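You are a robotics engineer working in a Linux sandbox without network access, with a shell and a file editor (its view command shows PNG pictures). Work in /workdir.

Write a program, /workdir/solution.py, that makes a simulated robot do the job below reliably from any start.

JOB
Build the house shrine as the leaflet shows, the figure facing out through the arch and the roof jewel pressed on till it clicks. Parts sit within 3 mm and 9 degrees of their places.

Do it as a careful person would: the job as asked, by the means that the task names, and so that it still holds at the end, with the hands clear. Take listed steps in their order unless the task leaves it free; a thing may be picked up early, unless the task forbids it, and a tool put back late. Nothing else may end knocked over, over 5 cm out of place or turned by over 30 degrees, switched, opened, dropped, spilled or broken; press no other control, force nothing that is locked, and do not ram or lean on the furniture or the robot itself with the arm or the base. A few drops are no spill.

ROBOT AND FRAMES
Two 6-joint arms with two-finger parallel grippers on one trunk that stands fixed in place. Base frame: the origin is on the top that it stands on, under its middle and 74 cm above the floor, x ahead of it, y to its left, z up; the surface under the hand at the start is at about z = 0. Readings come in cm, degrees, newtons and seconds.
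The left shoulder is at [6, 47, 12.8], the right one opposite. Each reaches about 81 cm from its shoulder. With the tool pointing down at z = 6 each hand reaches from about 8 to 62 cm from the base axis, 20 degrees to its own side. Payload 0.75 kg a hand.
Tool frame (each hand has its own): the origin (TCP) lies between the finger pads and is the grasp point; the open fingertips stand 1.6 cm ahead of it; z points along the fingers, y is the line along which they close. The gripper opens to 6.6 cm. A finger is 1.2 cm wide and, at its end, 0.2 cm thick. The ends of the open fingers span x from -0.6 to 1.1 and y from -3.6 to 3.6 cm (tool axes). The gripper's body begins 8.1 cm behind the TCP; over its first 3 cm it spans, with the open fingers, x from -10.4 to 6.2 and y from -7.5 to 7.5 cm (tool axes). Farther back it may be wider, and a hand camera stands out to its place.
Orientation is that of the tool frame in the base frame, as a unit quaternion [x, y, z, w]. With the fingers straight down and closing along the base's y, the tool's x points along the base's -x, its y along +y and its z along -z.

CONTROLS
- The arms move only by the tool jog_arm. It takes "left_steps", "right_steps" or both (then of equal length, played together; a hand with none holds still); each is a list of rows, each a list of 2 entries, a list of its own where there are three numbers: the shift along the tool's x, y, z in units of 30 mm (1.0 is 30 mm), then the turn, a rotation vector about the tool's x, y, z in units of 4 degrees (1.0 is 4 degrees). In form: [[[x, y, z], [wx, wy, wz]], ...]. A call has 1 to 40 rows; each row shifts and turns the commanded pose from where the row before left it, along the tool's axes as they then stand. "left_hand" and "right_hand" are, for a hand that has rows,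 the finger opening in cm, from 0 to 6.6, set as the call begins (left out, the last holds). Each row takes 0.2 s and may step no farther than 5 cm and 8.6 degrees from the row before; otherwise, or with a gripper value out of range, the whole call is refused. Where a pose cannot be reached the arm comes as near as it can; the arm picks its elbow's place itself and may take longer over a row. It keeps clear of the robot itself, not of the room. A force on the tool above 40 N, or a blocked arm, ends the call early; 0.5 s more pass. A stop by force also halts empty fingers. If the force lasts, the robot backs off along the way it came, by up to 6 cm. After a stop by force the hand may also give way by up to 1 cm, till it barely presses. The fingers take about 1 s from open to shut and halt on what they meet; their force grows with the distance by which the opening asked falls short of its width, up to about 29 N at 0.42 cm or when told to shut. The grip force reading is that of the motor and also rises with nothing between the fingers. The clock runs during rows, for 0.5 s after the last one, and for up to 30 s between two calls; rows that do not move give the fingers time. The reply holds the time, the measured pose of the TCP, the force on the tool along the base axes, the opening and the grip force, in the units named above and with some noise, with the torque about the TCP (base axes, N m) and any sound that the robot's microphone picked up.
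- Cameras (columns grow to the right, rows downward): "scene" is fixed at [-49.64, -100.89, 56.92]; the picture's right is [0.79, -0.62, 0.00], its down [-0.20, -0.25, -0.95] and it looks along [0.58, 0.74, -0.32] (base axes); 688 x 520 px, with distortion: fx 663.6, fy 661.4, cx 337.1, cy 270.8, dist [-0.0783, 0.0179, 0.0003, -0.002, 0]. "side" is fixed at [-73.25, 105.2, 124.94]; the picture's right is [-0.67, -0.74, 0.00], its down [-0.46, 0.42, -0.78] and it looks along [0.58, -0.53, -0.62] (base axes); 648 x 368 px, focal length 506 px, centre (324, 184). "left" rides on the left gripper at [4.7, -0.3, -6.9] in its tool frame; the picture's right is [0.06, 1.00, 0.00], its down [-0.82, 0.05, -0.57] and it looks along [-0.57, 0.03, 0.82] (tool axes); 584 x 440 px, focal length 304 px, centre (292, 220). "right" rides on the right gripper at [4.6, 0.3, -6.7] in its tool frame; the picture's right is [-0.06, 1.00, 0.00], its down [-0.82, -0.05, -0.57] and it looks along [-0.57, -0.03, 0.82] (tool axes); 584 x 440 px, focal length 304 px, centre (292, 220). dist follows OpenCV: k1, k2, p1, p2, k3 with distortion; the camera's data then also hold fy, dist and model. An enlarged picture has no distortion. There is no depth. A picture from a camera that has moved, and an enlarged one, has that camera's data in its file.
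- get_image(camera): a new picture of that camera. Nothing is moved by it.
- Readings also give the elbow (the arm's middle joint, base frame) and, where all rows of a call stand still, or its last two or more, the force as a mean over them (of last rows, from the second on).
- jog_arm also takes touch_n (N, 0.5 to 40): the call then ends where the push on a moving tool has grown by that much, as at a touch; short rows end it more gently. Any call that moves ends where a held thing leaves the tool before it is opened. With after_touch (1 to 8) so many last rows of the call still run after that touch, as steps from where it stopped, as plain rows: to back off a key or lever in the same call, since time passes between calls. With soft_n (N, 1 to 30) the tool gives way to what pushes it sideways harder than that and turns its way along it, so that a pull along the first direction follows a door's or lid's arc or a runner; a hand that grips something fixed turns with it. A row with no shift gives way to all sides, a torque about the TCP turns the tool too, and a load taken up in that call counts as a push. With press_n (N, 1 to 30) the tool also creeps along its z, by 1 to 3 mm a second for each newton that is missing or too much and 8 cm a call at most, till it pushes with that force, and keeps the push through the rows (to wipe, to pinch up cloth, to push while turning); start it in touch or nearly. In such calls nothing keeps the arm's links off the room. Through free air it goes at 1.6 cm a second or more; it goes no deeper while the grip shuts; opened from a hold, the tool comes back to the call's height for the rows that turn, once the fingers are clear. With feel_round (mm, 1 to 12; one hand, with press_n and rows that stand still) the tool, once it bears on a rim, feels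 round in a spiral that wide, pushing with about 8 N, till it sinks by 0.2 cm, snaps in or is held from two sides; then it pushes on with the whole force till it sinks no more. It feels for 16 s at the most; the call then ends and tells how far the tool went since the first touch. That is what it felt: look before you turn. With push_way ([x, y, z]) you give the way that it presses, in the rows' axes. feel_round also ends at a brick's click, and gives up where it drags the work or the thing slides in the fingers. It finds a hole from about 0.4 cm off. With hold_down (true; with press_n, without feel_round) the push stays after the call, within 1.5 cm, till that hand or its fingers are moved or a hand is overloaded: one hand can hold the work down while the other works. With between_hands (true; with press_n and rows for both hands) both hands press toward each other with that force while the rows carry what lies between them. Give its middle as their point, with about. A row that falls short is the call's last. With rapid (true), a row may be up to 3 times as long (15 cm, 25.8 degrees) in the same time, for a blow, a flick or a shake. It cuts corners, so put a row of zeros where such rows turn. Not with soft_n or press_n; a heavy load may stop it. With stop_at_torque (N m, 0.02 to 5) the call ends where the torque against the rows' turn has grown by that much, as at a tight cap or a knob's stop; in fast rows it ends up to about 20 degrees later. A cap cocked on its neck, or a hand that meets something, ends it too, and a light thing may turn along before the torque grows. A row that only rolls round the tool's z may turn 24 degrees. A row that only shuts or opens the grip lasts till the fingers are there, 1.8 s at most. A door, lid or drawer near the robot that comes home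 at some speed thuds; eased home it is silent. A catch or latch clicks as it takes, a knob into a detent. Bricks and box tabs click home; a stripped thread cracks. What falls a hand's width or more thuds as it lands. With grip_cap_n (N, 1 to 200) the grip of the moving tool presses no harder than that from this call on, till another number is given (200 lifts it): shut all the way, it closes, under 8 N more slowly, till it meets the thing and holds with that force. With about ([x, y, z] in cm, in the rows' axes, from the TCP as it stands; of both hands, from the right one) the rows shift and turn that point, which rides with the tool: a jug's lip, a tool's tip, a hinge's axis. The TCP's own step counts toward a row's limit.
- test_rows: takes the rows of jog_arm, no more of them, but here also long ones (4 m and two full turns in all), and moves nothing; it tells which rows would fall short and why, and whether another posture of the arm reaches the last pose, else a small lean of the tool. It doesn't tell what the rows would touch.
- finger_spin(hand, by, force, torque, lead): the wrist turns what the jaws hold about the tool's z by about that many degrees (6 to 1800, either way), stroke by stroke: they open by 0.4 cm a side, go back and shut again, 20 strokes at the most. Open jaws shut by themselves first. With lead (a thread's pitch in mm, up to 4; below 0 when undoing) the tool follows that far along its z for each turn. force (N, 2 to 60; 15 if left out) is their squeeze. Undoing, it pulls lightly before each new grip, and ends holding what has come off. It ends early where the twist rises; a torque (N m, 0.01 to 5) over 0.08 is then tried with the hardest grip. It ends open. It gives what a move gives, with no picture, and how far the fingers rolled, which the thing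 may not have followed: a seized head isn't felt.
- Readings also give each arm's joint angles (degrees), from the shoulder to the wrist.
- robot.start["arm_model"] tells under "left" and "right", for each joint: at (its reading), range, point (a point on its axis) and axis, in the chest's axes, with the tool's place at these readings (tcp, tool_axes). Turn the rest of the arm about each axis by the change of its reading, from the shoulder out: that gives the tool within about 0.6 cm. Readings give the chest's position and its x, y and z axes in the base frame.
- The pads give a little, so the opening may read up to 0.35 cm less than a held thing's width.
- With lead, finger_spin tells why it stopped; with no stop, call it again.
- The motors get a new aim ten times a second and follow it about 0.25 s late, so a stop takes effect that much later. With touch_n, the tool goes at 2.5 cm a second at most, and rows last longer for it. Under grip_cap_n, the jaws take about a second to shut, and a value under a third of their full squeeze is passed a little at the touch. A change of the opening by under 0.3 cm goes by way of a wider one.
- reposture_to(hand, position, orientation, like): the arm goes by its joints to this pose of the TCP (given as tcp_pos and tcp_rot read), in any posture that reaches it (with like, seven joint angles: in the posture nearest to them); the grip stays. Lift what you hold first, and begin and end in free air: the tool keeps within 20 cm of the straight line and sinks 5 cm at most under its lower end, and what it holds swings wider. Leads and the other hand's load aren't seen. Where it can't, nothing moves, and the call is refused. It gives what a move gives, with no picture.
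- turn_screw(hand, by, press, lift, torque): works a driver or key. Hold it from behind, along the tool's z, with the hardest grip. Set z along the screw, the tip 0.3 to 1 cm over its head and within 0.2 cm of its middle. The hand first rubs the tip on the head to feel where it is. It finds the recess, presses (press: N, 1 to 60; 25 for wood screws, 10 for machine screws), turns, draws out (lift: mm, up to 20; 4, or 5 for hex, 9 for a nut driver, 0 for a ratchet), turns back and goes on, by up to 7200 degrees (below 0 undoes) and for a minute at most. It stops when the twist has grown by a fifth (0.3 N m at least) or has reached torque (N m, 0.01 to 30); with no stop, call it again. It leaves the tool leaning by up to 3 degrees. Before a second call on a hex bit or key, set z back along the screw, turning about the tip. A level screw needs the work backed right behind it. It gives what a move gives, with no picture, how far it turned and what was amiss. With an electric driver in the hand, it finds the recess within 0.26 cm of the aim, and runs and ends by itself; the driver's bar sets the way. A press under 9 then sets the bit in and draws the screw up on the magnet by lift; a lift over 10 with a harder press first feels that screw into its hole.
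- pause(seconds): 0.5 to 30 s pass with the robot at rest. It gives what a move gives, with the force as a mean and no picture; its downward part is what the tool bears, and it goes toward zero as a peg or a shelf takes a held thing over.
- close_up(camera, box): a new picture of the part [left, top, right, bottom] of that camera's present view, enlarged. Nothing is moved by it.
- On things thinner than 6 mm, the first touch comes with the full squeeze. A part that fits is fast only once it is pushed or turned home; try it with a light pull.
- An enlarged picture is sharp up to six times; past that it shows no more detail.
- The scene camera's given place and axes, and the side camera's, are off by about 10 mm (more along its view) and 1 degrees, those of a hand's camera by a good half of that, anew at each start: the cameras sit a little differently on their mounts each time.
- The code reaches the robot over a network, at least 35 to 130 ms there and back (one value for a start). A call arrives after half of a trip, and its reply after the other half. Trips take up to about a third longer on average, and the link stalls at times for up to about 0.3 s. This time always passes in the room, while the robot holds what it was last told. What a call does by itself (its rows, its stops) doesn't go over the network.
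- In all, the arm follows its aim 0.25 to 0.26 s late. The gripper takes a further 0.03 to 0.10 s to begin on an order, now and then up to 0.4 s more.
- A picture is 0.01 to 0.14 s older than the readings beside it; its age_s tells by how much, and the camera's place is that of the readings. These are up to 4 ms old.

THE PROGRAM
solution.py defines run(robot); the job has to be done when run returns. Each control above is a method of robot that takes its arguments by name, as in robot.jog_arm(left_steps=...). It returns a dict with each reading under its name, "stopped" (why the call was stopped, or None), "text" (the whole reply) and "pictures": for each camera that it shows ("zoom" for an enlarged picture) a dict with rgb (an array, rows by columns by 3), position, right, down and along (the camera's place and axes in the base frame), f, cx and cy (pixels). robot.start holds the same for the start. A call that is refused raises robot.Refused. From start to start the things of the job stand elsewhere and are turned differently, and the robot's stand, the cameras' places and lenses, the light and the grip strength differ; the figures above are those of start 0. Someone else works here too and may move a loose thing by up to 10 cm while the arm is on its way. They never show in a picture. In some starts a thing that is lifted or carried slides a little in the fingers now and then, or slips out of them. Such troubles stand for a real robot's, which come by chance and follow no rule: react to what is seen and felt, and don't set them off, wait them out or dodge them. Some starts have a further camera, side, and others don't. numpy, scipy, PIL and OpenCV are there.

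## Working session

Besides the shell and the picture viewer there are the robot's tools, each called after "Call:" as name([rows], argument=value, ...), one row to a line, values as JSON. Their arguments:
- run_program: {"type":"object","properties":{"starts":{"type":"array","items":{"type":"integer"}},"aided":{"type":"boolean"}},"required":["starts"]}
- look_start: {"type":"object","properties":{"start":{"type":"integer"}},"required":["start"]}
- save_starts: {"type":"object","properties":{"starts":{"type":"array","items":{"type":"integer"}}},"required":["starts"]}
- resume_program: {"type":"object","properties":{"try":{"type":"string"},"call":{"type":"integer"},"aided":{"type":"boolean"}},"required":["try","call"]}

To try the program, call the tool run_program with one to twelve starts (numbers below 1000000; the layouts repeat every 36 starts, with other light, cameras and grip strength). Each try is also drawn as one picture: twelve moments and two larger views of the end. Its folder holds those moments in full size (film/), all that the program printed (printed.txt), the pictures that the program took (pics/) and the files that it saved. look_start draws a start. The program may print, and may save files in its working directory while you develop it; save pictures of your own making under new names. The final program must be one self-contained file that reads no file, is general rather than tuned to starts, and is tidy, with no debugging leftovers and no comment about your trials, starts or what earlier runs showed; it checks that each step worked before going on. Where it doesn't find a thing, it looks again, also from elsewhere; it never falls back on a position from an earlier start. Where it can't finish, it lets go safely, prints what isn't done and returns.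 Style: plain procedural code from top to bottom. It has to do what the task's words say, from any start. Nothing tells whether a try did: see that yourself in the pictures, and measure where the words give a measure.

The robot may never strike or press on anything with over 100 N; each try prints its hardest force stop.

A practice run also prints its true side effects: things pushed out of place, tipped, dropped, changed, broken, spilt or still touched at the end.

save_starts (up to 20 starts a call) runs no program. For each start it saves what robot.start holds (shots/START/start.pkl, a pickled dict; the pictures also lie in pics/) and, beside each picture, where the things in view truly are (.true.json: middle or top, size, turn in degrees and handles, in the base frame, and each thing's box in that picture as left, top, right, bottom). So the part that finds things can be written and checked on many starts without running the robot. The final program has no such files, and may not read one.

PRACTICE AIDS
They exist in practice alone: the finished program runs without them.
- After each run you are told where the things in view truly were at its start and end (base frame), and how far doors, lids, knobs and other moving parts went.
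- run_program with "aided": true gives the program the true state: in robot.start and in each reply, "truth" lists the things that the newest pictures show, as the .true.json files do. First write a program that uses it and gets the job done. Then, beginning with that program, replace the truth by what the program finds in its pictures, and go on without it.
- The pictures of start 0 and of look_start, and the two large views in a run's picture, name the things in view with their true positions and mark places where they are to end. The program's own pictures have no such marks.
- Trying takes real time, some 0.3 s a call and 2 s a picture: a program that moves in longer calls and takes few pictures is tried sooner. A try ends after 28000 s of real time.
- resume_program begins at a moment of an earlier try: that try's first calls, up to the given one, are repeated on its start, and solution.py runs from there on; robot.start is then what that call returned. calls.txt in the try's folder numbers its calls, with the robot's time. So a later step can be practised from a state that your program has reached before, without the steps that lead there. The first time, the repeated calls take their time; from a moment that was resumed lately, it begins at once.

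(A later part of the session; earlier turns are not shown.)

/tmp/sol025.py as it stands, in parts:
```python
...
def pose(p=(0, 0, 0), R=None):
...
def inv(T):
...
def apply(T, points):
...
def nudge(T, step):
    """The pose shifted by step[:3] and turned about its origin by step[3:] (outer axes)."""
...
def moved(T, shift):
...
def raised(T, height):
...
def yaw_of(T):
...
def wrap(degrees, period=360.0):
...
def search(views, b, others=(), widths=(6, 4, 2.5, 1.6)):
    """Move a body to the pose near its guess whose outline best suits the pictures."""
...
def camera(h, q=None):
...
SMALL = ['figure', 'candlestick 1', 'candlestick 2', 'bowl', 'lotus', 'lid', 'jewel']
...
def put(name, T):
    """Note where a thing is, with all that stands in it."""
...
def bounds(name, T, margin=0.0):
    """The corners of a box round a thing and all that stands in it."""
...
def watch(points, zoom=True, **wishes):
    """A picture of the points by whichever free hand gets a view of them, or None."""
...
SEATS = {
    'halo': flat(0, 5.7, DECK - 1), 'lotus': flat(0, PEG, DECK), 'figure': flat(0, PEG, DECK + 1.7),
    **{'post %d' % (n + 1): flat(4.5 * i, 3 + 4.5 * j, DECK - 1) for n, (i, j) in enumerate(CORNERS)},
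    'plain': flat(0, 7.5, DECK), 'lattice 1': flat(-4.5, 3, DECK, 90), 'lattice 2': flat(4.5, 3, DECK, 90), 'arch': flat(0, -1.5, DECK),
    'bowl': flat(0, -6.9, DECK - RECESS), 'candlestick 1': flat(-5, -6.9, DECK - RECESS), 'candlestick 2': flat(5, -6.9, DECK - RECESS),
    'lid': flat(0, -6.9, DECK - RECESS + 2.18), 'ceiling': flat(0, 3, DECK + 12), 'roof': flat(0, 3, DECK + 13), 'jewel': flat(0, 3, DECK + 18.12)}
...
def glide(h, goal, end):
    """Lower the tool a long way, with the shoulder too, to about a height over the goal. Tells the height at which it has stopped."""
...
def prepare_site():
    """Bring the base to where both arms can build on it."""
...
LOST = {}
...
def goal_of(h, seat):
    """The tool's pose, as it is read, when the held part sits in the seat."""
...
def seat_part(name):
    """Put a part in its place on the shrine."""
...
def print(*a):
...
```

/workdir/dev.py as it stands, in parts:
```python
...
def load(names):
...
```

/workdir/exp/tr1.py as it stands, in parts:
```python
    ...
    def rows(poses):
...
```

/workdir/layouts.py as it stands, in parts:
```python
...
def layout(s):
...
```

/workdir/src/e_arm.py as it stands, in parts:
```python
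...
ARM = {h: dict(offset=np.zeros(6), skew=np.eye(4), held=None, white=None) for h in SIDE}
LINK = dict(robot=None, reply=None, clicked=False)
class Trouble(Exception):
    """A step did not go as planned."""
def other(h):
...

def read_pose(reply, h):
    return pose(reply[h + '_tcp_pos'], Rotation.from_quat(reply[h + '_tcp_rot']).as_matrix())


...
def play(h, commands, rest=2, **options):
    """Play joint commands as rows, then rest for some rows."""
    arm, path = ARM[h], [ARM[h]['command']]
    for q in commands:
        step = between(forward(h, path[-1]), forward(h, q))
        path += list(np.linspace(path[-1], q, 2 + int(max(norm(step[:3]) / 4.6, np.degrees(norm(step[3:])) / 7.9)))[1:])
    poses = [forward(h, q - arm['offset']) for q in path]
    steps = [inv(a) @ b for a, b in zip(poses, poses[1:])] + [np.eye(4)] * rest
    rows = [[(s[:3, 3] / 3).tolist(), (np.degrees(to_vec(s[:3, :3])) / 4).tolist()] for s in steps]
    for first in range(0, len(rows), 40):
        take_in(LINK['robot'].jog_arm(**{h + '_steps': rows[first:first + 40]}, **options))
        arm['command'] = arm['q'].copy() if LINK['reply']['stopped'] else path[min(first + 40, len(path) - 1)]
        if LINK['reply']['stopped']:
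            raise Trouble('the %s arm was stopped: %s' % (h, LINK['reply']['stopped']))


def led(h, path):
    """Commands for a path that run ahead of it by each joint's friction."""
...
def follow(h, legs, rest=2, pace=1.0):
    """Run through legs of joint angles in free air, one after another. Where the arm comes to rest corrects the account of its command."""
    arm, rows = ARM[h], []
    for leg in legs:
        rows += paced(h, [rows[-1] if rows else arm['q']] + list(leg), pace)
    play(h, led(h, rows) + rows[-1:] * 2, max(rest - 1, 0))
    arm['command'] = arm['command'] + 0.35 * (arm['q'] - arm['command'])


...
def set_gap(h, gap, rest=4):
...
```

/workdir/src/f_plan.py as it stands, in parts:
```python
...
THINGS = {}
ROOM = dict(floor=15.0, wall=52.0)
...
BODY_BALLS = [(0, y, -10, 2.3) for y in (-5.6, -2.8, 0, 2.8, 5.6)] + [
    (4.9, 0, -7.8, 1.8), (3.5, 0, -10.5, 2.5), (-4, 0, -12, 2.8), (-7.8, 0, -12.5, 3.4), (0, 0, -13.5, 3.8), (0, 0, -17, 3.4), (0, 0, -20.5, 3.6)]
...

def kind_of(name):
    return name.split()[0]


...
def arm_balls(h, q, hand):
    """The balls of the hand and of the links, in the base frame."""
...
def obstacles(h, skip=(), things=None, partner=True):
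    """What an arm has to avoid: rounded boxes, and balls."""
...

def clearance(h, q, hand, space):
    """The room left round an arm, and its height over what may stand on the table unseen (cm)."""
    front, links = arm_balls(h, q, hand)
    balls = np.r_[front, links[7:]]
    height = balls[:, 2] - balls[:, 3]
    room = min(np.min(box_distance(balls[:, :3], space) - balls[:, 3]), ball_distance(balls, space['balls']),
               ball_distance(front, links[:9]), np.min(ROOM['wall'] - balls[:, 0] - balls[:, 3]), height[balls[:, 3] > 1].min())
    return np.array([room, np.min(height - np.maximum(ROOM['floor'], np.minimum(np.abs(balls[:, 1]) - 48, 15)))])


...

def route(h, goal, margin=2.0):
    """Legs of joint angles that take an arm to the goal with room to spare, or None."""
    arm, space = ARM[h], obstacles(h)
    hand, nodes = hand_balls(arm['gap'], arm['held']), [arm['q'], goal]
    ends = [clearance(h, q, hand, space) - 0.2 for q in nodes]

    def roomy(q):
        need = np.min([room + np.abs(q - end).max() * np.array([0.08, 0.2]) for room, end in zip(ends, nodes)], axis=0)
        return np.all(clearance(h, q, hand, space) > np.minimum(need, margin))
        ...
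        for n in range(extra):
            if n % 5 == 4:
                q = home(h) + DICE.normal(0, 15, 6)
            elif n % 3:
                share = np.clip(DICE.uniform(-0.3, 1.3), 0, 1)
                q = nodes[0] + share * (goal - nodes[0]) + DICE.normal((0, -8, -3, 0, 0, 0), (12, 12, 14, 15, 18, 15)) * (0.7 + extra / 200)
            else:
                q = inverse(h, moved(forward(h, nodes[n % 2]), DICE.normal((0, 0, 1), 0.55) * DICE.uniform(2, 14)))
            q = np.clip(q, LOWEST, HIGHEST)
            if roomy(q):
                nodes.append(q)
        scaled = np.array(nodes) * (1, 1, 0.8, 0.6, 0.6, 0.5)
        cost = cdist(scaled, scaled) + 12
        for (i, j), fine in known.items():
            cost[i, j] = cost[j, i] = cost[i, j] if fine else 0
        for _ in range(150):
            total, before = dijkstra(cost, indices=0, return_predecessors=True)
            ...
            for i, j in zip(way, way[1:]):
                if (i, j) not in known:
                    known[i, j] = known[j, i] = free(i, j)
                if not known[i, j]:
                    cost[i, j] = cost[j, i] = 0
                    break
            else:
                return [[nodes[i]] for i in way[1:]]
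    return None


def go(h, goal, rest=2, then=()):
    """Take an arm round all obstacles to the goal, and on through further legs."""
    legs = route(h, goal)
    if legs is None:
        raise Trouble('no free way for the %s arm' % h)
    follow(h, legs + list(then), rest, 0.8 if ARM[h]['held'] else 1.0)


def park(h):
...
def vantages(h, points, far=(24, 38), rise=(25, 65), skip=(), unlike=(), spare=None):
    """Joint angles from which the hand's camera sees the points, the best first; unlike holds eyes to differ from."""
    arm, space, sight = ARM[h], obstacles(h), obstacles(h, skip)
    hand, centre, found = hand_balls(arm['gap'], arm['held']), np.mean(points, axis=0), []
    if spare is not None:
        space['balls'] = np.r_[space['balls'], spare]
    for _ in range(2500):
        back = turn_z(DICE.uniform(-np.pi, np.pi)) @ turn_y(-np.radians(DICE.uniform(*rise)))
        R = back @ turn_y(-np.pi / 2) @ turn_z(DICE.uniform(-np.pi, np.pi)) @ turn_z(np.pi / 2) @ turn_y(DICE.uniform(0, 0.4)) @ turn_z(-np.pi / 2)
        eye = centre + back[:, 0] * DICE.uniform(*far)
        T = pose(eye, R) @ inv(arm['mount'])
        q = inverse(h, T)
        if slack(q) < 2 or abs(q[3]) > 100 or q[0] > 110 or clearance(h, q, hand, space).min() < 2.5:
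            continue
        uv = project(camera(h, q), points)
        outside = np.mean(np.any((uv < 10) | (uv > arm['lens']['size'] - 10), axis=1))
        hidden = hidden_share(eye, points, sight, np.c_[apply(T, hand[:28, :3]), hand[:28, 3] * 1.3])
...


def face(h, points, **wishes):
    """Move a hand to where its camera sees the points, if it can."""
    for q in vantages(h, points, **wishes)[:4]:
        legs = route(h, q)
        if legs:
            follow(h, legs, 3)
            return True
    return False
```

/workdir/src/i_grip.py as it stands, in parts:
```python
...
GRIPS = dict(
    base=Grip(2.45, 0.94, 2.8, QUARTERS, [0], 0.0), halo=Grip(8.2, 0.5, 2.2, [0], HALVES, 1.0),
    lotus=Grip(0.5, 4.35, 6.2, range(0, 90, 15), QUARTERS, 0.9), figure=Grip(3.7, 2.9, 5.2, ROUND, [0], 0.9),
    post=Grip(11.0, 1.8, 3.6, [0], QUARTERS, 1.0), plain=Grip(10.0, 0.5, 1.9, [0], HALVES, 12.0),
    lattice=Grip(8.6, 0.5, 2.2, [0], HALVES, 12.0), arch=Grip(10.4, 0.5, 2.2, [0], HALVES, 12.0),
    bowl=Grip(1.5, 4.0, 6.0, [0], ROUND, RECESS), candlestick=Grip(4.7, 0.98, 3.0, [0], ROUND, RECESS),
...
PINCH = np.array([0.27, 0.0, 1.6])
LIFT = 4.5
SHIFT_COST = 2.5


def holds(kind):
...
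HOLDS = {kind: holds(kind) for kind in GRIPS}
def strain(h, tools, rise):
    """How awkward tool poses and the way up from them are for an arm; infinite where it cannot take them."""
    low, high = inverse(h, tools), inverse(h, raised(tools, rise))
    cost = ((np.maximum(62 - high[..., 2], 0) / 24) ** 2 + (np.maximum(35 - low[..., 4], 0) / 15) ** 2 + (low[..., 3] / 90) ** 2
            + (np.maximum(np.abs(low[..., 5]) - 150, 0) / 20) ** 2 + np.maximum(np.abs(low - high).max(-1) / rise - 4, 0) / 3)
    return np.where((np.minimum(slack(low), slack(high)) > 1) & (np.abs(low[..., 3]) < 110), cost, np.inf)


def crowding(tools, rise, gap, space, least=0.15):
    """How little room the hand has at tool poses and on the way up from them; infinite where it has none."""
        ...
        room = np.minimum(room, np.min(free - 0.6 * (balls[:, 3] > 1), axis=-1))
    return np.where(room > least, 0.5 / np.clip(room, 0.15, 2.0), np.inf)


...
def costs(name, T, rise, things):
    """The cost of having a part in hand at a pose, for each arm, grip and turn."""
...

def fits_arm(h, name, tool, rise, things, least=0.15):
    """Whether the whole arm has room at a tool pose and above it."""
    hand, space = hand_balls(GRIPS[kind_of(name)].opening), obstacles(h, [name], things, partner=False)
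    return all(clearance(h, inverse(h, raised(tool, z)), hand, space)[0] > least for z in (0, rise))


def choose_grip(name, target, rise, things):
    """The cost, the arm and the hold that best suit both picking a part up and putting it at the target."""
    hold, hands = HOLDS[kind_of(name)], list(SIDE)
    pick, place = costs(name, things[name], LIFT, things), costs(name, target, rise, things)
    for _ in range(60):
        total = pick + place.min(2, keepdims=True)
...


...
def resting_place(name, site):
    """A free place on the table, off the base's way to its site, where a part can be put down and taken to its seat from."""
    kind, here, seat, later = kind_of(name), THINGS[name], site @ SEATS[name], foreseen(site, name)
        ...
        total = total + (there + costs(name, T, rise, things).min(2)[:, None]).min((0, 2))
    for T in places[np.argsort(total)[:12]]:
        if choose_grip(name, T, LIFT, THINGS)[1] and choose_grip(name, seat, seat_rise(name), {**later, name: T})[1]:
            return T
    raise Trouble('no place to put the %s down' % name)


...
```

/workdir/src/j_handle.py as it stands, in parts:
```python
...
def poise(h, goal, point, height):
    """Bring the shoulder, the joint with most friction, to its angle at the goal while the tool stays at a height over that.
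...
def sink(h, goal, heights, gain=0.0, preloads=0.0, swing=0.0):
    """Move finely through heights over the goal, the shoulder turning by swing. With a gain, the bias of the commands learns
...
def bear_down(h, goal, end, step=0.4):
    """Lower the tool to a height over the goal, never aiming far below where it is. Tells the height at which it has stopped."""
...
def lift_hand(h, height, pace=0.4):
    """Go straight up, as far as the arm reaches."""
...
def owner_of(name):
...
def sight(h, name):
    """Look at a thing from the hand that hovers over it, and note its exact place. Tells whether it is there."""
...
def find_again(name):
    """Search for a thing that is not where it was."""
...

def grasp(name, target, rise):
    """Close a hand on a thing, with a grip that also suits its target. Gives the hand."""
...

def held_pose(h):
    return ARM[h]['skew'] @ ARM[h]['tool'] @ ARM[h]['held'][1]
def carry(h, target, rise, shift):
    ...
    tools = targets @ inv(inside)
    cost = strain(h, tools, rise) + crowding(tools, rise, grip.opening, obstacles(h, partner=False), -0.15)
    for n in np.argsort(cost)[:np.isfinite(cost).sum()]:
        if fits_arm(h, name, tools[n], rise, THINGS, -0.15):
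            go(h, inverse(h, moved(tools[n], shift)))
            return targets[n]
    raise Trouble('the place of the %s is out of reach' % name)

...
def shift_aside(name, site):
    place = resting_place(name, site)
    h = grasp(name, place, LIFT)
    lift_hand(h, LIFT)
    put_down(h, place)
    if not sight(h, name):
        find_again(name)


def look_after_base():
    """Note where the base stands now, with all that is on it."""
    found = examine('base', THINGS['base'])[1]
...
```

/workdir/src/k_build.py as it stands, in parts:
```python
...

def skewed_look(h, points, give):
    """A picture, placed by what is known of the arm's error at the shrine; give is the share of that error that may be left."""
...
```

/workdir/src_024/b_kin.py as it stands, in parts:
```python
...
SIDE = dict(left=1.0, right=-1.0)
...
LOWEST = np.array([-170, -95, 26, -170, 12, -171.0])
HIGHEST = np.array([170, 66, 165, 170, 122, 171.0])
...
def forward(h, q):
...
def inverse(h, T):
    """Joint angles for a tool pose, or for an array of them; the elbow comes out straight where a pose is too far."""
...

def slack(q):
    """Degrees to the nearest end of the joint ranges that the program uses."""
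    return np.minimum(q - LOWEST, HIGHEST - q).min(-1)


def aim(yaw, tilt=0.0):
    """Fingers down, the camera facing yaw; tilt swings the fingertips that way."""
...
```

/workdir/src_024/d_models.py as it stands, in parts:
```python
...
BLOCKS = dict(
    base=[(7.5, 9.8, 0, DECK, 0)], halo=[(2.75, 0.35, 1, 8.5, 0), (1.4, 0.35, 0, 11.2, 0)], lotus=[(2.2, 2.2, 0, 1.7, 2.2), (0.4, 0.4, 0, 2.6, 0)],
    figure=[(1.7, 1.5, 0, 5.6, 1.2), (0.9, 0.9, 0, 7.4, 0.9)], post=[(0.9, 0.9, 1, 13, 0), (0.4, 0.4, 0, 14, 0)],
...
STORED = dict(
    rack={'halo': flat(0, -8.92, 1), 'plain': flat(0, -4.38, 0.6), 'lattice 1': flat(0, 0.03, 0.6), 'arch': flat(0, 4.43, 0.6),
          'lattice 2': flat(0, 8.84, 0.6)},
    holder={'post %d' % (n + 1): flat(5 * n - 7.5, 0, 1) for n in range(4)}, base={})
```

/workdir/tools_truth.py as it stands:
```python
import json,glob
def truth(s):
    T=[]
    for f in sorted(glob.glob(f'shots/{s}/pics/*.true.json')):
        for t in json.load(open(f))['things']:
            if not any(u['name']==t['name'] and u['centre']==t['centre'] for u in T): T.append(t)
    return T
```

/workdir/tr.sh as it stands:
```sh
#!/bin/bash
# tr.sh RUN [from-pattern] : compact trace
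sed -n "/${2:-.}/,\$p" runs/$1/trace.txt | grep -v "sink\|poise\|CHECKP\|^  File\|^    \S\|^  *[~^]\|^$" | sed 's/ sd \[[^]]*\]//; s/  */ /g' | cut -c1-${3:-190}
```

```bash
cd /workdir && cp -r src src_025 && python - <<'E'
import re
def sub(f,a,b,n=1):
    s=open(f).read(); assert s.count(a)>=1,(f,a); assert n==0 or s.count(a)==n,(f,a,s.count(a)); open(f,'w').write(s.replace(a,b))
# kinematics
sub('src/b_kin.py','''def slack(q):
    """Degrees to the nearest end of the joint ranges that the program uses."""
    return np.minimum(q - LOWEST, HIGHEST - q).min(-1)


''','')
sub('src/e_arm.py','''def read_pose(''','''def slack(h, q):
    """Degrees to the nearest end of the joint ranges that the program uses."""
    read = q - ARM[h]['offset']
    return np.minimum(read - LOWEST, HIGHEST - read).min(-1)


def read_pose(''')
sub('src/e_arm.py','''    """Play joint commands as rows, then rest for some rows."""''','''    """Play joint commands as rows, then rest for some rows. Tells whether the arm could take them all."""''')
sub('src/e_arm.py','''        arm['command'] = arm['q'].copy() if LINK['reply']['stopped'] else path[min(first + 40, len(path) - 1)]
        if LINK['reply']['stopped']:
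            raise Trouble('the %s arm was stopped: %s' % (h, LINK['reply']['stopped']))
''','''        stopped, short = LINK['reply']['stopped'], 'out of reach' in LINK['reply']['text']
        arm['command'] = arm['q'].copy() if stopped or short else path[min(first + 40, len(path) - 1)]
        if stopped:
            raise Trouble('the %s arm was stopped: %s' % (h, stopped))
        if short:
            return False
    return True
''')
sub('src/e_arm.py','''    """Run through legs of joint angles in free air, one after another. Where the arm comes to rest corrects the account of its command."""''',
'''    """Run through legs of joint angles in free air, one after another; where the arm comes to rest corrects the account of its command.
    Tells whether it has got to the end."""''')
sub('src/e_arm.py','''    play(h, led(h, rows) + rows[-1:] * 2, max(rest - 1, 0))
    arm['command'] = arm['command'] + 0.35 * (arm['q'] - arm['command'])
''','''    arrived = play(h, led(h, rows) + rows[-1:] * 2, max(rest - 1, 0))
    arm['command'] = arm['command'] + 0.35 * (arm['q'] - arm['command'])
    return arrived
''')
sub('src/d_models.py',"halo=[(2.75, 0.35, 1, 8.5, 0), (1.4, 0.35, 0, 11.2, 0)]","halo=[(2.75, 0.25, 1, 8.5, 0), (1.4, 0.2, 0, 11.2, 0)]")
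# planning
sub('src/f_plan.py','''

def kind_of(name):''','''BULK = np.array([(0, 0, 0, 1.5)] + BODY_BALLS)


def kind_of(name):''')
sub('src/f_plan.py','''def clearance(h, q, hand, space):
    """The room left round an arm, and its height over what may stand on the table unseen (cm)."""
    front, links = arm_balls(h, q, hand)
''','''def body_room(tools):
    """How far the gripper at tool poses stays from the trunk, and from the zones round the arms' feet that the robot keeps out of."""
    x, y, z = np.moveaxis(tools[..., :3, :3] @ BULK[:, :3].T + tools[..., :3, 3:], -2, 0)
    trunk = np.hypot(0.93 * (x + 0.4 * np.maximum(z - 10, 0)), y) - np.interp(z, (10, 18), (5.5, 3.5))
    foot = np.sqrt((x - 6) ** 2 + (np.abs(y) - 47) ** 2 + z ** 2) - 13.7
    return (trunk - BULK[:, 3]).min(-1), (foot - BULK[:, 3]).min(-1)


def clearance(h, q, hand, space):
    """The room left round an arm, and the room to the arms' feet and to what may stand on the table unseen (cm)."""
    front, links = arm_balls(h, q, hand)
''')
sub('src/f_plan.py','''    return np.array([room, np.min(height - np.maximum(ROOM['floor'], np.minimum(np.abs(balls[:, 1]) - 48, 15)))])
''','''    unseen = np.maximum(ROOM['floor'], np.minimum(np.abs(balls[:, 1]) - 48, 15))
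    return np.array([room, min(np.min(height - unseen), body_room(forward(h, q))[1] + 1)])
''')
sub('src/f_plan.py',"q = np.clip(q, LOWEST, HIGHEST)","q = np.clip(q, LOWEST + arm['offset'], HIGHEST + arm['offset'])")
sub('src/f_plan.py','''def go(h, goal, rest=2, then=()):
    """Take an arm round all obstacles to the goal, and on through further legs."""
    legs = route(h, goal)
    if legs is None:
        raise Trouble('no free way for the %s arm' % h)
    follow(h, legs + list(then), rest, 0.8 if ARM[h]['held'] else 1.0)
''','''def go(h, goal, rest=2, margins=(2.0, 3.5, 1.2)):
    """Take an arm round all obstacles to the goal. Tells whether it has got there."""
    for margin in margins:
        legs = route(h, goal, margin)
        if legs and follow(h, legs, rest, 0.8 if ARM[h]['held'] else 1.0):
            return True
    return False
''')
sub('src/f_plan.py','def route(h, goal, margin=2.0):','def route(h, goal, margin):')
sub('src/f_plan.py','if slack(q) < 2','if slack(h, q) < 2')
sub('src/f_plan.py','''    for q in vantages(h, points, **wishes)[:4]:
        legs = route(h, q)
        if legs:
            follow(h, legs, 3)
            return True
    return False
''','''    return any(go(h, q, 3, [2.0]) for q in vantages(h, points, **wishes)[:5])
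''')
# grips
sub('src/i_grip.py','''    low, high = inverse(h, tools), inverse(h, raised(tools, rise))
    cost = (''','''    low, high, (trunk, foot) = inverse(h, tools), inverse(h, raised(tools, rise)), body_room(tools)
    cost = (''')
sub('src/i_grip.py','''np.maximum(np.abs(low - high).max(-1) / rise - 4, 0) / 3)
    return np.where((np.minimum(slack(low), slack(high)) > 1) & (np.abs(low[..., 3]) < 110), cost, np.inf)
''','''np.maximum(np.abs(low - high).max(-1) / rise - 4, 0) / 3
            + np.maximum(2 - trunk, 0) + 2 * np.maximum(1 - foot, 0))
    return np.where((np.minimum(slack(h, low), slack(h, high)) > 1) & (np.abs(low[..., 3]) < 110) & (trunk > 0), cost, np.inf)
''')
sub('src/i_grip.py','def crowding(tools, rise, gap, space, least=0.15):','def crowding(tools, rise, gap, space):')
sub('src/i_grip.py','return np.where(room > least, 0.5 / np.clip(room, 0.15, 2.0), np.inf)','return np.where(room > TIGHTEST, 0.5 / np.clip(room, 0.15, 2.0) + 20 * np.maximum(0.15 - room, 0), np.inf)')
sub('src/i_grip.py','SHIFT_COST = 2.5\n','SHIFT_COST = 2.5\nTIGHTEST = -0.15\n')
sub('src/i_grip.py','def fits_arm(h, name, tool, rise, things, least=0.15):','def fits_arm(h, name, tool, rise, things):')
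sub('src/i_grip.py','hand, space)[0] > least for z','hand, space)[0] > TIGHTEST for z')
sub('src/i_grip.py','''def choose_grip(name, target, rise, things):
    """The cost, the arm and the hold that best suit both picking a part up and putting it at the target."""
    hold, hands = HOLDS[kind_of(name)], list(SIDE)
    pick, place = costs(name, things[name], LIFT, things), costs(name, target, rise, things)
''','''def choose_grip(name, target, rise, things, failed=()):
    """The cost, the arm and the hold that best suit both picking a part up and putting it at the target, unlike tool poses that failed."""
    hold, hands = HOLDS[kind_of(name)], list(SIDE)
    pick, place = costs(name, things[name], LIFT, things), costs(name, target, rise, things)
    for tool in failed:
        pick += 4 * (np.sum((things[name] @ hold * tool)[..., :3, :3], axis=(-2, -1)) > 1 + 2 * np.cos(np.radians(20)))
''')
sub('src/i_grip.py','''    """A free place on the table, off the base's way to its site, where a part can be put down and taken to its seat from."""''',
'''    """A free place on the table, off the base's way to its site, where a part can be put down and taken to its seat from, or None."""''')
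sub('src/i_grip.py','''    for T in places[np.argsort(total)[:12]]:''','''    for T in places[np.argsort(total)[:30]]:''')
sub('src/i_grip.py','''    raise Trouble('no place to put the %s down' % name)
''','''    return None
''')
s=open('src/j_handle.py').read()
a=s.index('def grasp(name');b=s.index('def held_pose')
s=s[:a]+'''def close_on(h, name, hold):
    """Lower the hand that hovers over a thing and shut it. Tells whether it holds the thing; if not, the hand is drawn up again."""
    arm, grip, goal = ARM[h], GRIPS[kind_of(name)], THINGS[name] @ hold
    poise(h, goal, PINCH, 2.8)
    sink(h, goal, (2.6, 2.1, 1.7), 1.0)
    sink(h, goal, (1.3, 0.9, 0.6), 0.6)
    if bear_down(h, goal, 0.0, 0.6) < 0.35:
        off = apply(inv(arm['tool']) @ goal, PINCH) - PINCH
        set_gap(h, 0, 5)
        if abs(arm['gap'] - grip.width + 0.1) < 0.25 + 0.08 * grip.width:
            STORED.get(owner_of(name), {}).pop(name, None)
            arm.update(held=(name, pose(off * (1, 0, 1)) @ inv(hold)), pinch=arm['gap'], skew=np.eye(4), origin=THINGS.pop(name))
            return True
        set_gap(h, grip.opening, 5)
    lift_hand(h, LIFT)
    return False


def grasp(name, target, rise):
    """Close a hand on a thing, with a grip that also suits its target. Gives the hand."""
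    failed = []
    for attempt in range(5):
        _, h, hold = choose_grip(name, target, rise, THINGS, failed)
        if h is None:
            raise Trouble('no grip on the %s is within reach' % name)
        tool = THINGS[name] @ hold
        park(other(h))
        set_gap(h, GRIPS[kind_of(name)].opening, 3)
        if not go(h, inverse(h, raised(tool, LIFT)), 3):
            failed.append(tool)
            continue
        if sight(h, name):
            if close_on(h, name, hold):
                return h
            failed.append(tool)
        find_again(name)
    raise Trouble('the %s could not be grasped' % name)


'''+s[b:]
open('src/j_handle.py','w').write(s)
sub('src/j_handle.py','obstacles(h, partner=False), -0.15)','obstacles(h, partner=False))')
sub('src/j_handle.py','''        if fits_arm(h, name, tools[n], rise, THINGS, -0.15):
            go(h, inverse(h, moved(tools[n], shift)))
            return targets[n]
''','''        if fits_arm(h, name, tools[n], rise, THINGS) and go(h, inverse(h, moved(tools[n], shift))):
            return targets[n]
''')
sub('src/j_handle.py','''    place = resting_place(name, site)
    h = grasp(name, place, LIFT)
''','''    """Put a small part at a handier place on the table, if there is one. Tells whether it has been moved."""
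    place = resting_place(name, site)
    if place is None:
        return False
    h = grasp(name, place, LIFT)
''')
sub('src/j_handle.py','''    if not sight(h, name):
        find_again(name)


def look_after''','''    if not sight(h, name):
        find_again(name)
    return True


def look_after''')
E
grep -n "slack(\|go(\|least" src/*.py | grep -v "def " | cut -c1-150; sed -n '/^def prepare_site/,$p' src/j_handle.py
```

```text
src/f_plan.py:169:        go(h, home(h), 0)
src/f_plan.py:198:        if slack(h, q) < 2 or abs(q[3]) > 100 or q[0] > 110 or clearance(h, q, hand, space).min() < 2.5:
src/f_plan.py:214:    return any(go(h, q, 3, [2.0]) for q in vantages(h, points, **wishes)[:5])
src/g_find.py:182:    least = -1 if name == 'leaflet' else 0.1 if found['share'] > 0.8 else 0.2 if name in ('roof', 'base') else 0.3
src/g_find.py:183:    return views, found['T'] if found['share'] > 0.5 + 0.05 * (name in SMALL) and found['suits'] > least else None
src/i_grip.py:51:    return np.where((np.minimum(slack(h, low), slack(h, high)) > 1) & (np.abs(low[..., 3]) < 110) & (trunk > 0), cost, np.inf)
src/j_handle.py:161:        if not go(h, inverse(h, raised(tool, LIFT)), 3):
src/j_handle.py:184:        if fits_arm(h, name, tools[n], rise, THINGS) and go(h, inverse(h, moved(tools[n], shift))):
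src/k_build.py:91:    the least share of its edges is found."""
src/k_build.py:106:    if part['share'] < least:
src/k_build.py:121:    T = gauge(name, views, T, spread(*doubt, tool[:3, :3], apply(tool, PINCH) - T[:3, 3]), True, least, yaws)
def prepare_site():
    """Bring the base to where both arms can build on it."""
    for attempt in range(3):
        site, blockers = building_site()
        for name in blockers:
            shift_aside(name, site)
        if norm(between(THINGS['base'], site)) < 0.01:
            break
        slide_base(site)
        if norm(between(THINGS['base'], site) * (1, 1, 1, 0, 0, 12)) < 1.5:
            break
    put('base', level(THINGS['base']))
```

```bash
cd /workdir && python - <<'E'
import pickle,glob,re
from dev import *
# real surveys -> layouts
for f in sorted(glob.glob('runs/02[45]_start*/state_survey.pkl')):
    s=int(re.search(r'start(\d+)',f).group(1))%36
    S=pickle.load(open(f,'rb'));pickle.dump(S['THINGS'],open(f'layouts/{s}.pkl','wb'));print(s,len(S['THINGS']),end='; ')
E
cat > plan.py <<'E'
"""planning-only rehearsal: python plan.py LAYOUT..."""
import sys,time,traceback
import dev
from layouts import *
G=dev.__dict__
OUT=[]
rng=np.random.default_rng(0)
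def note(*a): OUT.append(' '.join(str(x) for x in a))
def play_(h,commands,rest=2,**o):
    arm=ARM[h]
    for q in commands:
        tr,ft=body_room(forward(h,q))
        if slack(h,q)<-4 and q[2]>20: note('LIMIT',h,np.round(q))
        if ft<-.5: W['foot']=min(W.get('foot',0),round(float(ft),1))
        arm.update(q=np.array(q),command=np.array(q),tool=forward(h,q))
    if h+'_hand' in o: arm['gap']=o[h+'_hand'] or GRIPS[kind_of(W['name'])].width-.1
    W['t']+=.2*(len(commands)+rest)+.6
    return True
G['play']=play_;G['BAND'][:]=0;G['DRAG'][:]=0
G['sight']=lambda h,name:True
G['skewed_look']=lambda h,points,give:dict(partner=ARM[other(h)]['q'].copy(),hand=[])
def gauge_(name,views,guess,doubt,held,least,yaws=(0,)):
    if held: return guess
    return nudge(guess,rng.normal(size=6)*(.04,.04,.03,.008,.008,.008))
G['gauge']=gauge_
G['look']=lambda h,p=None:dict(T=camera(h)['T'])
def examine_(name,T):
    if not watch(bounds(name,T,1.),far=(30,45),rise=(50,75),skip=[name]+list(STORED.get(name,{}))): note('NOWATCH',name)
    return [],nudge(T,rng.normal(size=6)*(.3,.3,0,0,0,.02))
G['examine']=examine_
def press_(h,f): LINK['clicked']=ARM[h]['held'][0]=='jewel'
G['press']=press_
def wrap_(name,f):
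    inner=G[name];G[name]=lambda *a,**k:f(inner,*a,**k)
def face_(inner,h,*a,**k):
    r=inner(h,*a,**k)
    if not r: note('noface',W.get('name'),h)
    return r
wrap_('face',face_)
def go_(inner,h,*a,**k):
    r=inner(h,*a,**k)
    if not r: note('nogo',W.get('name'),h,len(a))
    return r
wrap_('go',go_)
def grasp_(inner,name,target,rise):
    W['name']=name;c=choose_grip(name,target,rise,THINGS)[0]
    if c>4: note('cost',name,round(c,1))
    h=inner(name,target,rise);ft=body_room(ARM[h]['tool'])[1]
    if ft<.5: note('foot',name,round(ft,1))
    return h
wrap_('grasp',grasp_)
def aside_(inner,name,site):
    r=inner(name,site);note('aside' if r else 'NOASIDE',name);return r
wrap_('shift_aside',aside_)
def site_(inner,*a):
    r=inner(*a);note('site',np.round(r[0][:2,3]),round(wrap(yaw_of(r[0])-yaw_of(THINGS['base']))));return r
wrap_('building_site',site_)
G['print']=lambda *a:note('PRINT',*a)
for arg in sys.argv[1:]:
    s=int(arg);layout(s%36);rng=np.random.default_rng(s);W=dict(t=0);OUT.clear();LINK['clicked']=False;LOST.clear();t0=time.process_time()
    for h in SIDE: ARM[h].update(offset=rng.normal(size=6)*(.8,.3,.4,2.5,1.5,2),skew=np.eye(4))
    if s>=36:
        for n in SMALL+['base','roof','ceiling','rack','holder']: put(n,nudge(THINGS[n],rng.normal(size=6)*(.25,.25,0,0,0,.01)))
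    try:
        prepare_site()
        for name in SEATS: seat_part(name)
    except Exception as e: note('FAILED',repr(e),*([] if isinstance(e,Trouble) else [traceback.format_exc()]))
    print(s,'t %d cpu %d'%(W['t'],time.process_time()-t0),W.get('foot',''),'|','; '.join(OUT),flush=True)
E
export OMP_NUM_THREADS=1; (timeout 560 python plan.py 0 1 2 3 > /tmp/p1.txt 2>&1 &) ; timeout 560 python plan.py 4 6 8 9 > /tmp/p2.txt 2>&1; sleep 20; cat /tmp/p1.txt /tmp/p2.txt
```

```text
13 22; 16 22; 2 22; 23 22; 5 22; 7 22; 0 22; 1 22; 3 22; 4 22; 6 22; 8 22; 9 22; 0 t 1640 cpu 113  | site [22. -1.] 24; aside candlestick 1; PRINT the lattice 2 does not go into its seat; PRINT the lattice 2 does not go into its seat; PRINT the lattice 2 does not go into its seat; PRINT the lattice 2 does not go into its seat; FAILED Trouble('the lattice 2 is not in its seat')
1 t 1262 cpu 119  | site [20. -7.] 12
2 t 1340 cpu 115  | site [28. -3.] 12; aside bowl
3 t 1497 cpu 96  | site [22. -3.] 12; aside bowl; PRINT the plain does not go into its seat; PRINT the plain does not go into its seat; PRINT the plain does not go into its seat; PRINT the plain does not go into its seat; FAILED Trouble('the plain is not in its seat')
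4 t 1341 cpu 111  | site [30. -1.] 12; aside figure; aside lid; cost plain 4.1; cost lattice 1 4.4
6 t 1306 cpu 116  | site [20. -3.] 12; aside lotus; foot jewel 0.1
8 t 1542 cpu 120  | site [22. -3.] 12; aside lotus; PRINT the lattice 1 does not go into its seat; PRINT the lattice 1 does not go into its seat; PRINT the lattice 1 does not go into its seat; PRINT the lattice 1 does not go into its seat; FAILED Trouble('the lattice 1 is not in its seat')
9 t 1335 cpu 110  | site [22. -3.] 0; aside figure; aside jewel
```

```bash
cd /workdir && pgrep -af plan.py; python - <<'E'
s=open('plan.py').read()
s=s.replace("G['press']=press_\n","""G['press']=press_
def feed_(h,seat): glide(h,goal_of(h,seat),.7);return True
G['feed_panel']=feed_
if os.environ.get('FAST'):
    def observe_(h,name,T,stay,move,give=1.): return []
    G['observe']=observe_
""")
open('plan.py','w').write(s)
E
export OMP_NUM_THREADS=1 FAST=1; (timeout 570 python plan.py $(seq 0 2 35) > /tmp/p1.txt 2>&1 &) ; timeout 570 python plan.py $(seq 1 2 35) > /tmp/p2.txt 2>&1; sleep 5; sort -n /tmp/p1.txt /tmp/p2.txt
```

```text
0 t 1072 cpu 53  | site [22. -1.] 24; aside candlestick 1
1 t 1030 cpu 50  | site [20. -7.] 12
2 t 1093 cpu 55  | site [28. -3.] 12; aside bowl
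3 t 1067 cpu 54  | site [22. -3.] 12; aside bowl
4 t 1118 cpu 52  | site [30. -1.] 12; aside figure; aside lid; cost plain 4.1; cost lattice 1 4.4
5 t 1048 cpu 46  | site [24. -5.] 12; aside jewel
6 t 1085 cpu 53  | site [20. -3.] 12; aside lotus; foot jewel 0.1
7 t 1039 cpu 50  | site [24. -5.] 24
8 t 1080 cpu 51  | site [22. -3.] 12; aside lotus
9 t 1109 cpu 59  | site [22. -3.] 0; aside figure; aside jewel
10 t 1145 cpu 55  | site [24. -5.] 24; aside figure; aside lotus; aside lid
11 t 1092 cpu 50  | site [22. -3.] 12; aside candlestick 1
12 t 1060 cpu 47  | site [26. -5.] 24
13 t 1092 cpu 50  | site [22. -5.] 24; aside lotus; cost plain 4.9
14 t 1145 cpu 51  | site [22. -5.] 24; aside candlestick 1; aside candlestick 2
15 t 1032 cpu 40  | site [20.  1.] 0
16 t 1014 cpu 47  | site [22. -5.] 12
17 t 1012 cpu 44  | site [22. -7.] 24
18 t 1080 cpu 45  | site [30. -3.] 24
19 t 1144 cpu 52  | site [20.  1.] 12; aside figure; aside bowl
21 t 1098 cpu 45  | site [22. -5.] 12; aside lid
```

```bash
cd /workdir && export OMP_NUM_THREADS=1 FAST=1; cp -r src /tmp/src_a; (timeout 570 python plan.py 20 $(seq 22 2 35) > /tmp/p1.txt 2>&1 &) ; (timeout 570 python plan.py $(seq 23 2 35) > /tmp/p2.txt 2>&1 &); sleep 3; ./tr.sh 025_start1017 "= halo" 200 | head -32; sed -n '/= halo/,/= lotus/p' runs/025_start1017/trace.txt | grep "sink\|>>\|poise" | sed 's/  */ /g' | cut -c1-100 | head -60
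```

```text
 483.2 #170 ===== halo
 497.1 #174 sight 20 halo right True share 0.71 suits 0.63 [ 0.05 -0.03 -0.01 -0.09 -0.02 0.15]
 507.5 #180 grasped halo right gap 0.35 33.3 tilt 0
 523.4 #186 gauge 21 halo ++ OK 0.82 [0.87 0.73] moved [-0.14 -0.04 -0.02 -0.19 1.41 0.38] off [0.04 0.28 3.01 0.36 0.88 0.38]
 545.3 #198 gauge 22 halo +++ OK 0.82 [0.83 0.86 0.71] moved [-0.08 0. 0.04 -0.15 0.11 0.08] off [ 0.18 0.13 1.63 -0.45 -0.49 -0.09]
 556.6 #205 gauge 23 halo ++ OK 0.78 [0.8 0.73] moved [ 0.01 -0.05 0.04 -0.37 -0.08 -0.15] off [ 0.02 0.27 1.03 -0.13 -0.13 -0.32]
 556.6 #205 >> insert False
 559.6 #208 gauge 24 halo ++ OK 0.82 [0.87 0.7 ] moved [ 0.01 -0.01 -0.04 -0.04 -0.17 -0.2 ] off [ 0.21 0.26 2.74 -0.29 -0.87 -0.59]
 570.0 #216 gauge 25 halo ++ OK 0.84 [0.88 0.76] moved [ 0. 0.02 -0.02 0.08 0.06 -0.04] off [-0.08 0.1 2.06 -0.11 -0.41 -0.07]
 579.1 #222 gauge 26 halo ++ OK 0.79 [0.83 0.71] moved [-0.01 -0.07 0.08 -0.41 -0.06 -0.06] off [-0.06 0.22 1.02 -0.1 -0.09 -0.12]
 579.1 #222 >> insert False
 586.9 #226 gauge 27 halo ++ OK 0.80 [0.84 0.71] moved [ 0.09 0.06 -0.06 0.27 -0.51 0.22] off [-0.05 0.6 2.98 0.43 -0.55 -0.04]
 604.9 #236 gauge 28 halo +++ OK 0.88 [0.84 0.96 0.79] moved [-0. 0.04 -0.03 0.26 -0.07 -0.12] off [ 0.28 -0.16 1.38 -0.22 -0.78 -0.2 ]
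 621.0 #246 gauge 29 halo ++ OK 0.82 [0.99 0.49] moved [ 0.05 -0. -0.06 -0.18 -0.54 0. ] off [ 0.03 0.18 -0.1 0.32 0.09 0.05]
 621.0 #246 >> insert True
 627.1 #251 gauge 30 halo ++ OK 0.89 [0.87 0.92] moved [ 0.02 0.01 -0.08 -0.64 0.09 0.01] off [ 0.02 0.01 -0.08 -0.64 0.09 0.01]
 627.1 #251 >> confirm True
 627.1 #251 ===== lotus
 642.3 #255 sight 31 lotus right True share 0.88 suits 0.67 [ 0.01 -0.02 -0.03 -0.01 0.03 0.34]
 650.7 #260 grasped lotus right gap 4.3 32.6 tilt 12
 663.1 #265 gauge 32 lotus ++ OK 0.78 [0.85 0.76] moved [ 0.01 -0.01 0.11 -0.75 -0.02 -11.46] off [ -0.02 -0.71 3.64 -0.28 0.26 -11.6 ]
 681.9 #273 gauge 33 lotus +++ OK 0.89 [0.87 0.92 0.88] moved [-0. 0.02 -0. -0.03 0.27 11.61] off [ 0.08 -0.07 1.75 -0.66 -1.23 11.53]
 698.0 #281 gauge 34 lotus ++ OK 0.91 [0.95 0.88] moved [-0.01 -0.03 0.01 -0.05 0.01 -0.01] off [ 0.03 -0. 0.35 1.04 2.08 0.07]
 700.2 #282 press 6 [ 0.02 0.01 -0.04] [-1.2, 1.9, 0.3] False
 700.2 #282 >> insert True
 705.3 #287 gauge 35 lotus ++ OK 0.91 [0.93 0.89] moved [-0.02 -0. 0.04 0.04 -0.13 -0.05] off [-0.02 -0. 0.04 0.04 -0.13 -0.05]
 705.3 #287 >> confirm True
 705.3 #287 ===== figure
 724.2 #291 sight 36 figure right True share 0.84 suits 0.38 [ 0.01 -0.05 -0. -0.08 -0. 0.19]
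 749.1 #303 figure peak 0.55 [ 16. -36.5] 749.1 3
 764.7 #309 examined figure [ 16.11 -36.49 -0.01] -80.8 3 share 0.79 suits 0.33
 789.0 #312 sight 38 figure right True share 0.82 suits 0.36 [ 0.09 -0.08 0. -0.05 -0.04 1.67]
 498.9 #175 poise 1 [-0.07 -0.04 2.85 -2.56 0.72 -0.32] q [ 11. 1. 106. 1. 75. 12.]
 500.5 #176 sink 1.70: 1.62 [-0.02 0.02 -1.32 0.52 -0.21] fz 1.5
 502.1 #177 sink 0.60: 0.63 [-0.03 0.01 -0.5 -0.21 -0.25] fz 1.6
 503.8 #178 sink 0.03: 0.16 [-0. 0.13 0.44 -0.12 -0.2 ] fz 1.0
 505.4 #179 sink -0.10: -0.03 [ 0. 0.01 0.32 -0.09 -0.07] fz 1.8
 531.4 #191 poise 5 [ 0.08 0.13 2.43 -0.04 -0.54 -0.12] q [ 64. 32. 60. -1. 90. 143.]
 533.2 #192 sink 2.00: 2.15 [-0.04 0.16 0.21 -0.48 0.05] fz 1.0
 535.1 #193 sink 2.00: 1.96 [ 0.01 -0.07 -0.52 -0.34 -0.04] fz 1.6
 536.9 #194 sink 2.00: 1.71 [ 0.13 0.16 -0.13 -0.45 -0.02] fz 1.4
 548.8 #199 sink 1.70: 1.43 [ 0.08 -0.04 -0.53 -0.56 -0.08] fz 1.0
 551.7 #200 sink 0.65: 1.15 [-0.05 0.27 0.07 -0.2 -0.13] fz 1.8
 553.3 #201 sink 0.75: 1.04 [ 0.06 0.22 -0.03 -0.44 -0.2 ] fz 1.2
 555.0 #202 sink 0.64: 1.00 [ 0.06 0.23 -0.03 -0.44 -0.2 ] fz 6.6
 556.6 #203 sink 0.45: 0.99 [ 0.01 0.31 0.24 -0.05 -0.18] fz 12.7
 556.6 #205 >> insert False
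 564.5 #211 poise 3 [ 0.11 0.09 2.36 -0.29 -0.71 0.06] q [ 64. 31. 61. -2. 89. 142.]
 566.3 #212 sink 2.00: 2.37 [-0.01 0.18 -0.03 -0.49 0.02] fz 0.4
 568.2 #213 sink 2.00: 1.74 [ 0.07 0.06 -0.28 -0.55 -0.01] fz 0.9
 570.0 #214 sink 2.00: 2.08 [-0.08 0.07 -0.18 -0.47 -0.03] fz 2.5
 573.0 #217 sink 1.70: 1.54 [ 0.06 -0.06 -0.37 -0.63 -0.04] fz 1.7
 575.8 #218 sink 0.65: 0.99 [-0.02 0.11 -0.11 -0.24 -0.08] fz 1.0
 577.5 #219 sink 0.59: 0.97 [-0.04 0.18 0.06 -0.25 -0.07] fz 10.1
 579.1 #220 sink 0.42: 0.94 [-0.05 0.28 0.31 -0.03 -0.06] fz 12.5
 579.1 #222 >> insert False
 591.8 #229 poise 3 [-0.01 0.16 2.48 0.04 -0.27 -0.03] q [ 64. 30. 62. -1. 88. 142.]
 593.6 #230 sink 2.00: 2.27 [-0.1 0.22 0.29 -0.21 0.12] fz 1.0
 595.5 #231 sink 2.00: 1.80 [ 0.1 -0.01 -0.21 -0.33 0.06] fz 0.3
 597.3 #232 sink 2.00: 1.51 [ 0.18 -0.21 -0.47 -0.55 0. ] fz 0.9
 608.5 #237 sink 1.70: 1.58 [ 0.01 -0.16 -0.42 -0.04 -0.04] fz 1.8
 611.3 #238 sink 0.65: 0.84 [ 0.11 0.04 -0.03 -0.15 -0.15] fz 2.1
 612.9 #239 sink 0.44: 0.77 [ 0.05 0.09 0.06 -0.07 -0.14] fz 2.0
 614.5 #240 sink 0.22: 0.54 [ 0.08 0.07 0.06 -0.07 -0.12] fz 2.1
 616.2 #241 sink 0.14: 0.36 [ 0.06 0.05 0.06 -0.07 -0.11] fz 1.1
 617.8 #242 sink -0.04: -0.03 [ 0.06 0.09 0.15 0.17 -0.14] fz 8.9
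 619.4 #243 sink -0.30: -0.05 [ 0.04 0.14 0.32 0.32 -0.13] fz 10.2
 621.0 #244 sink -0.45: -0.05 [-0.02 0.19 0.5 0.63 0.04] fz 11.7
 621.0 #246 >> insert True
 627.1 #251 >> confirm True
```

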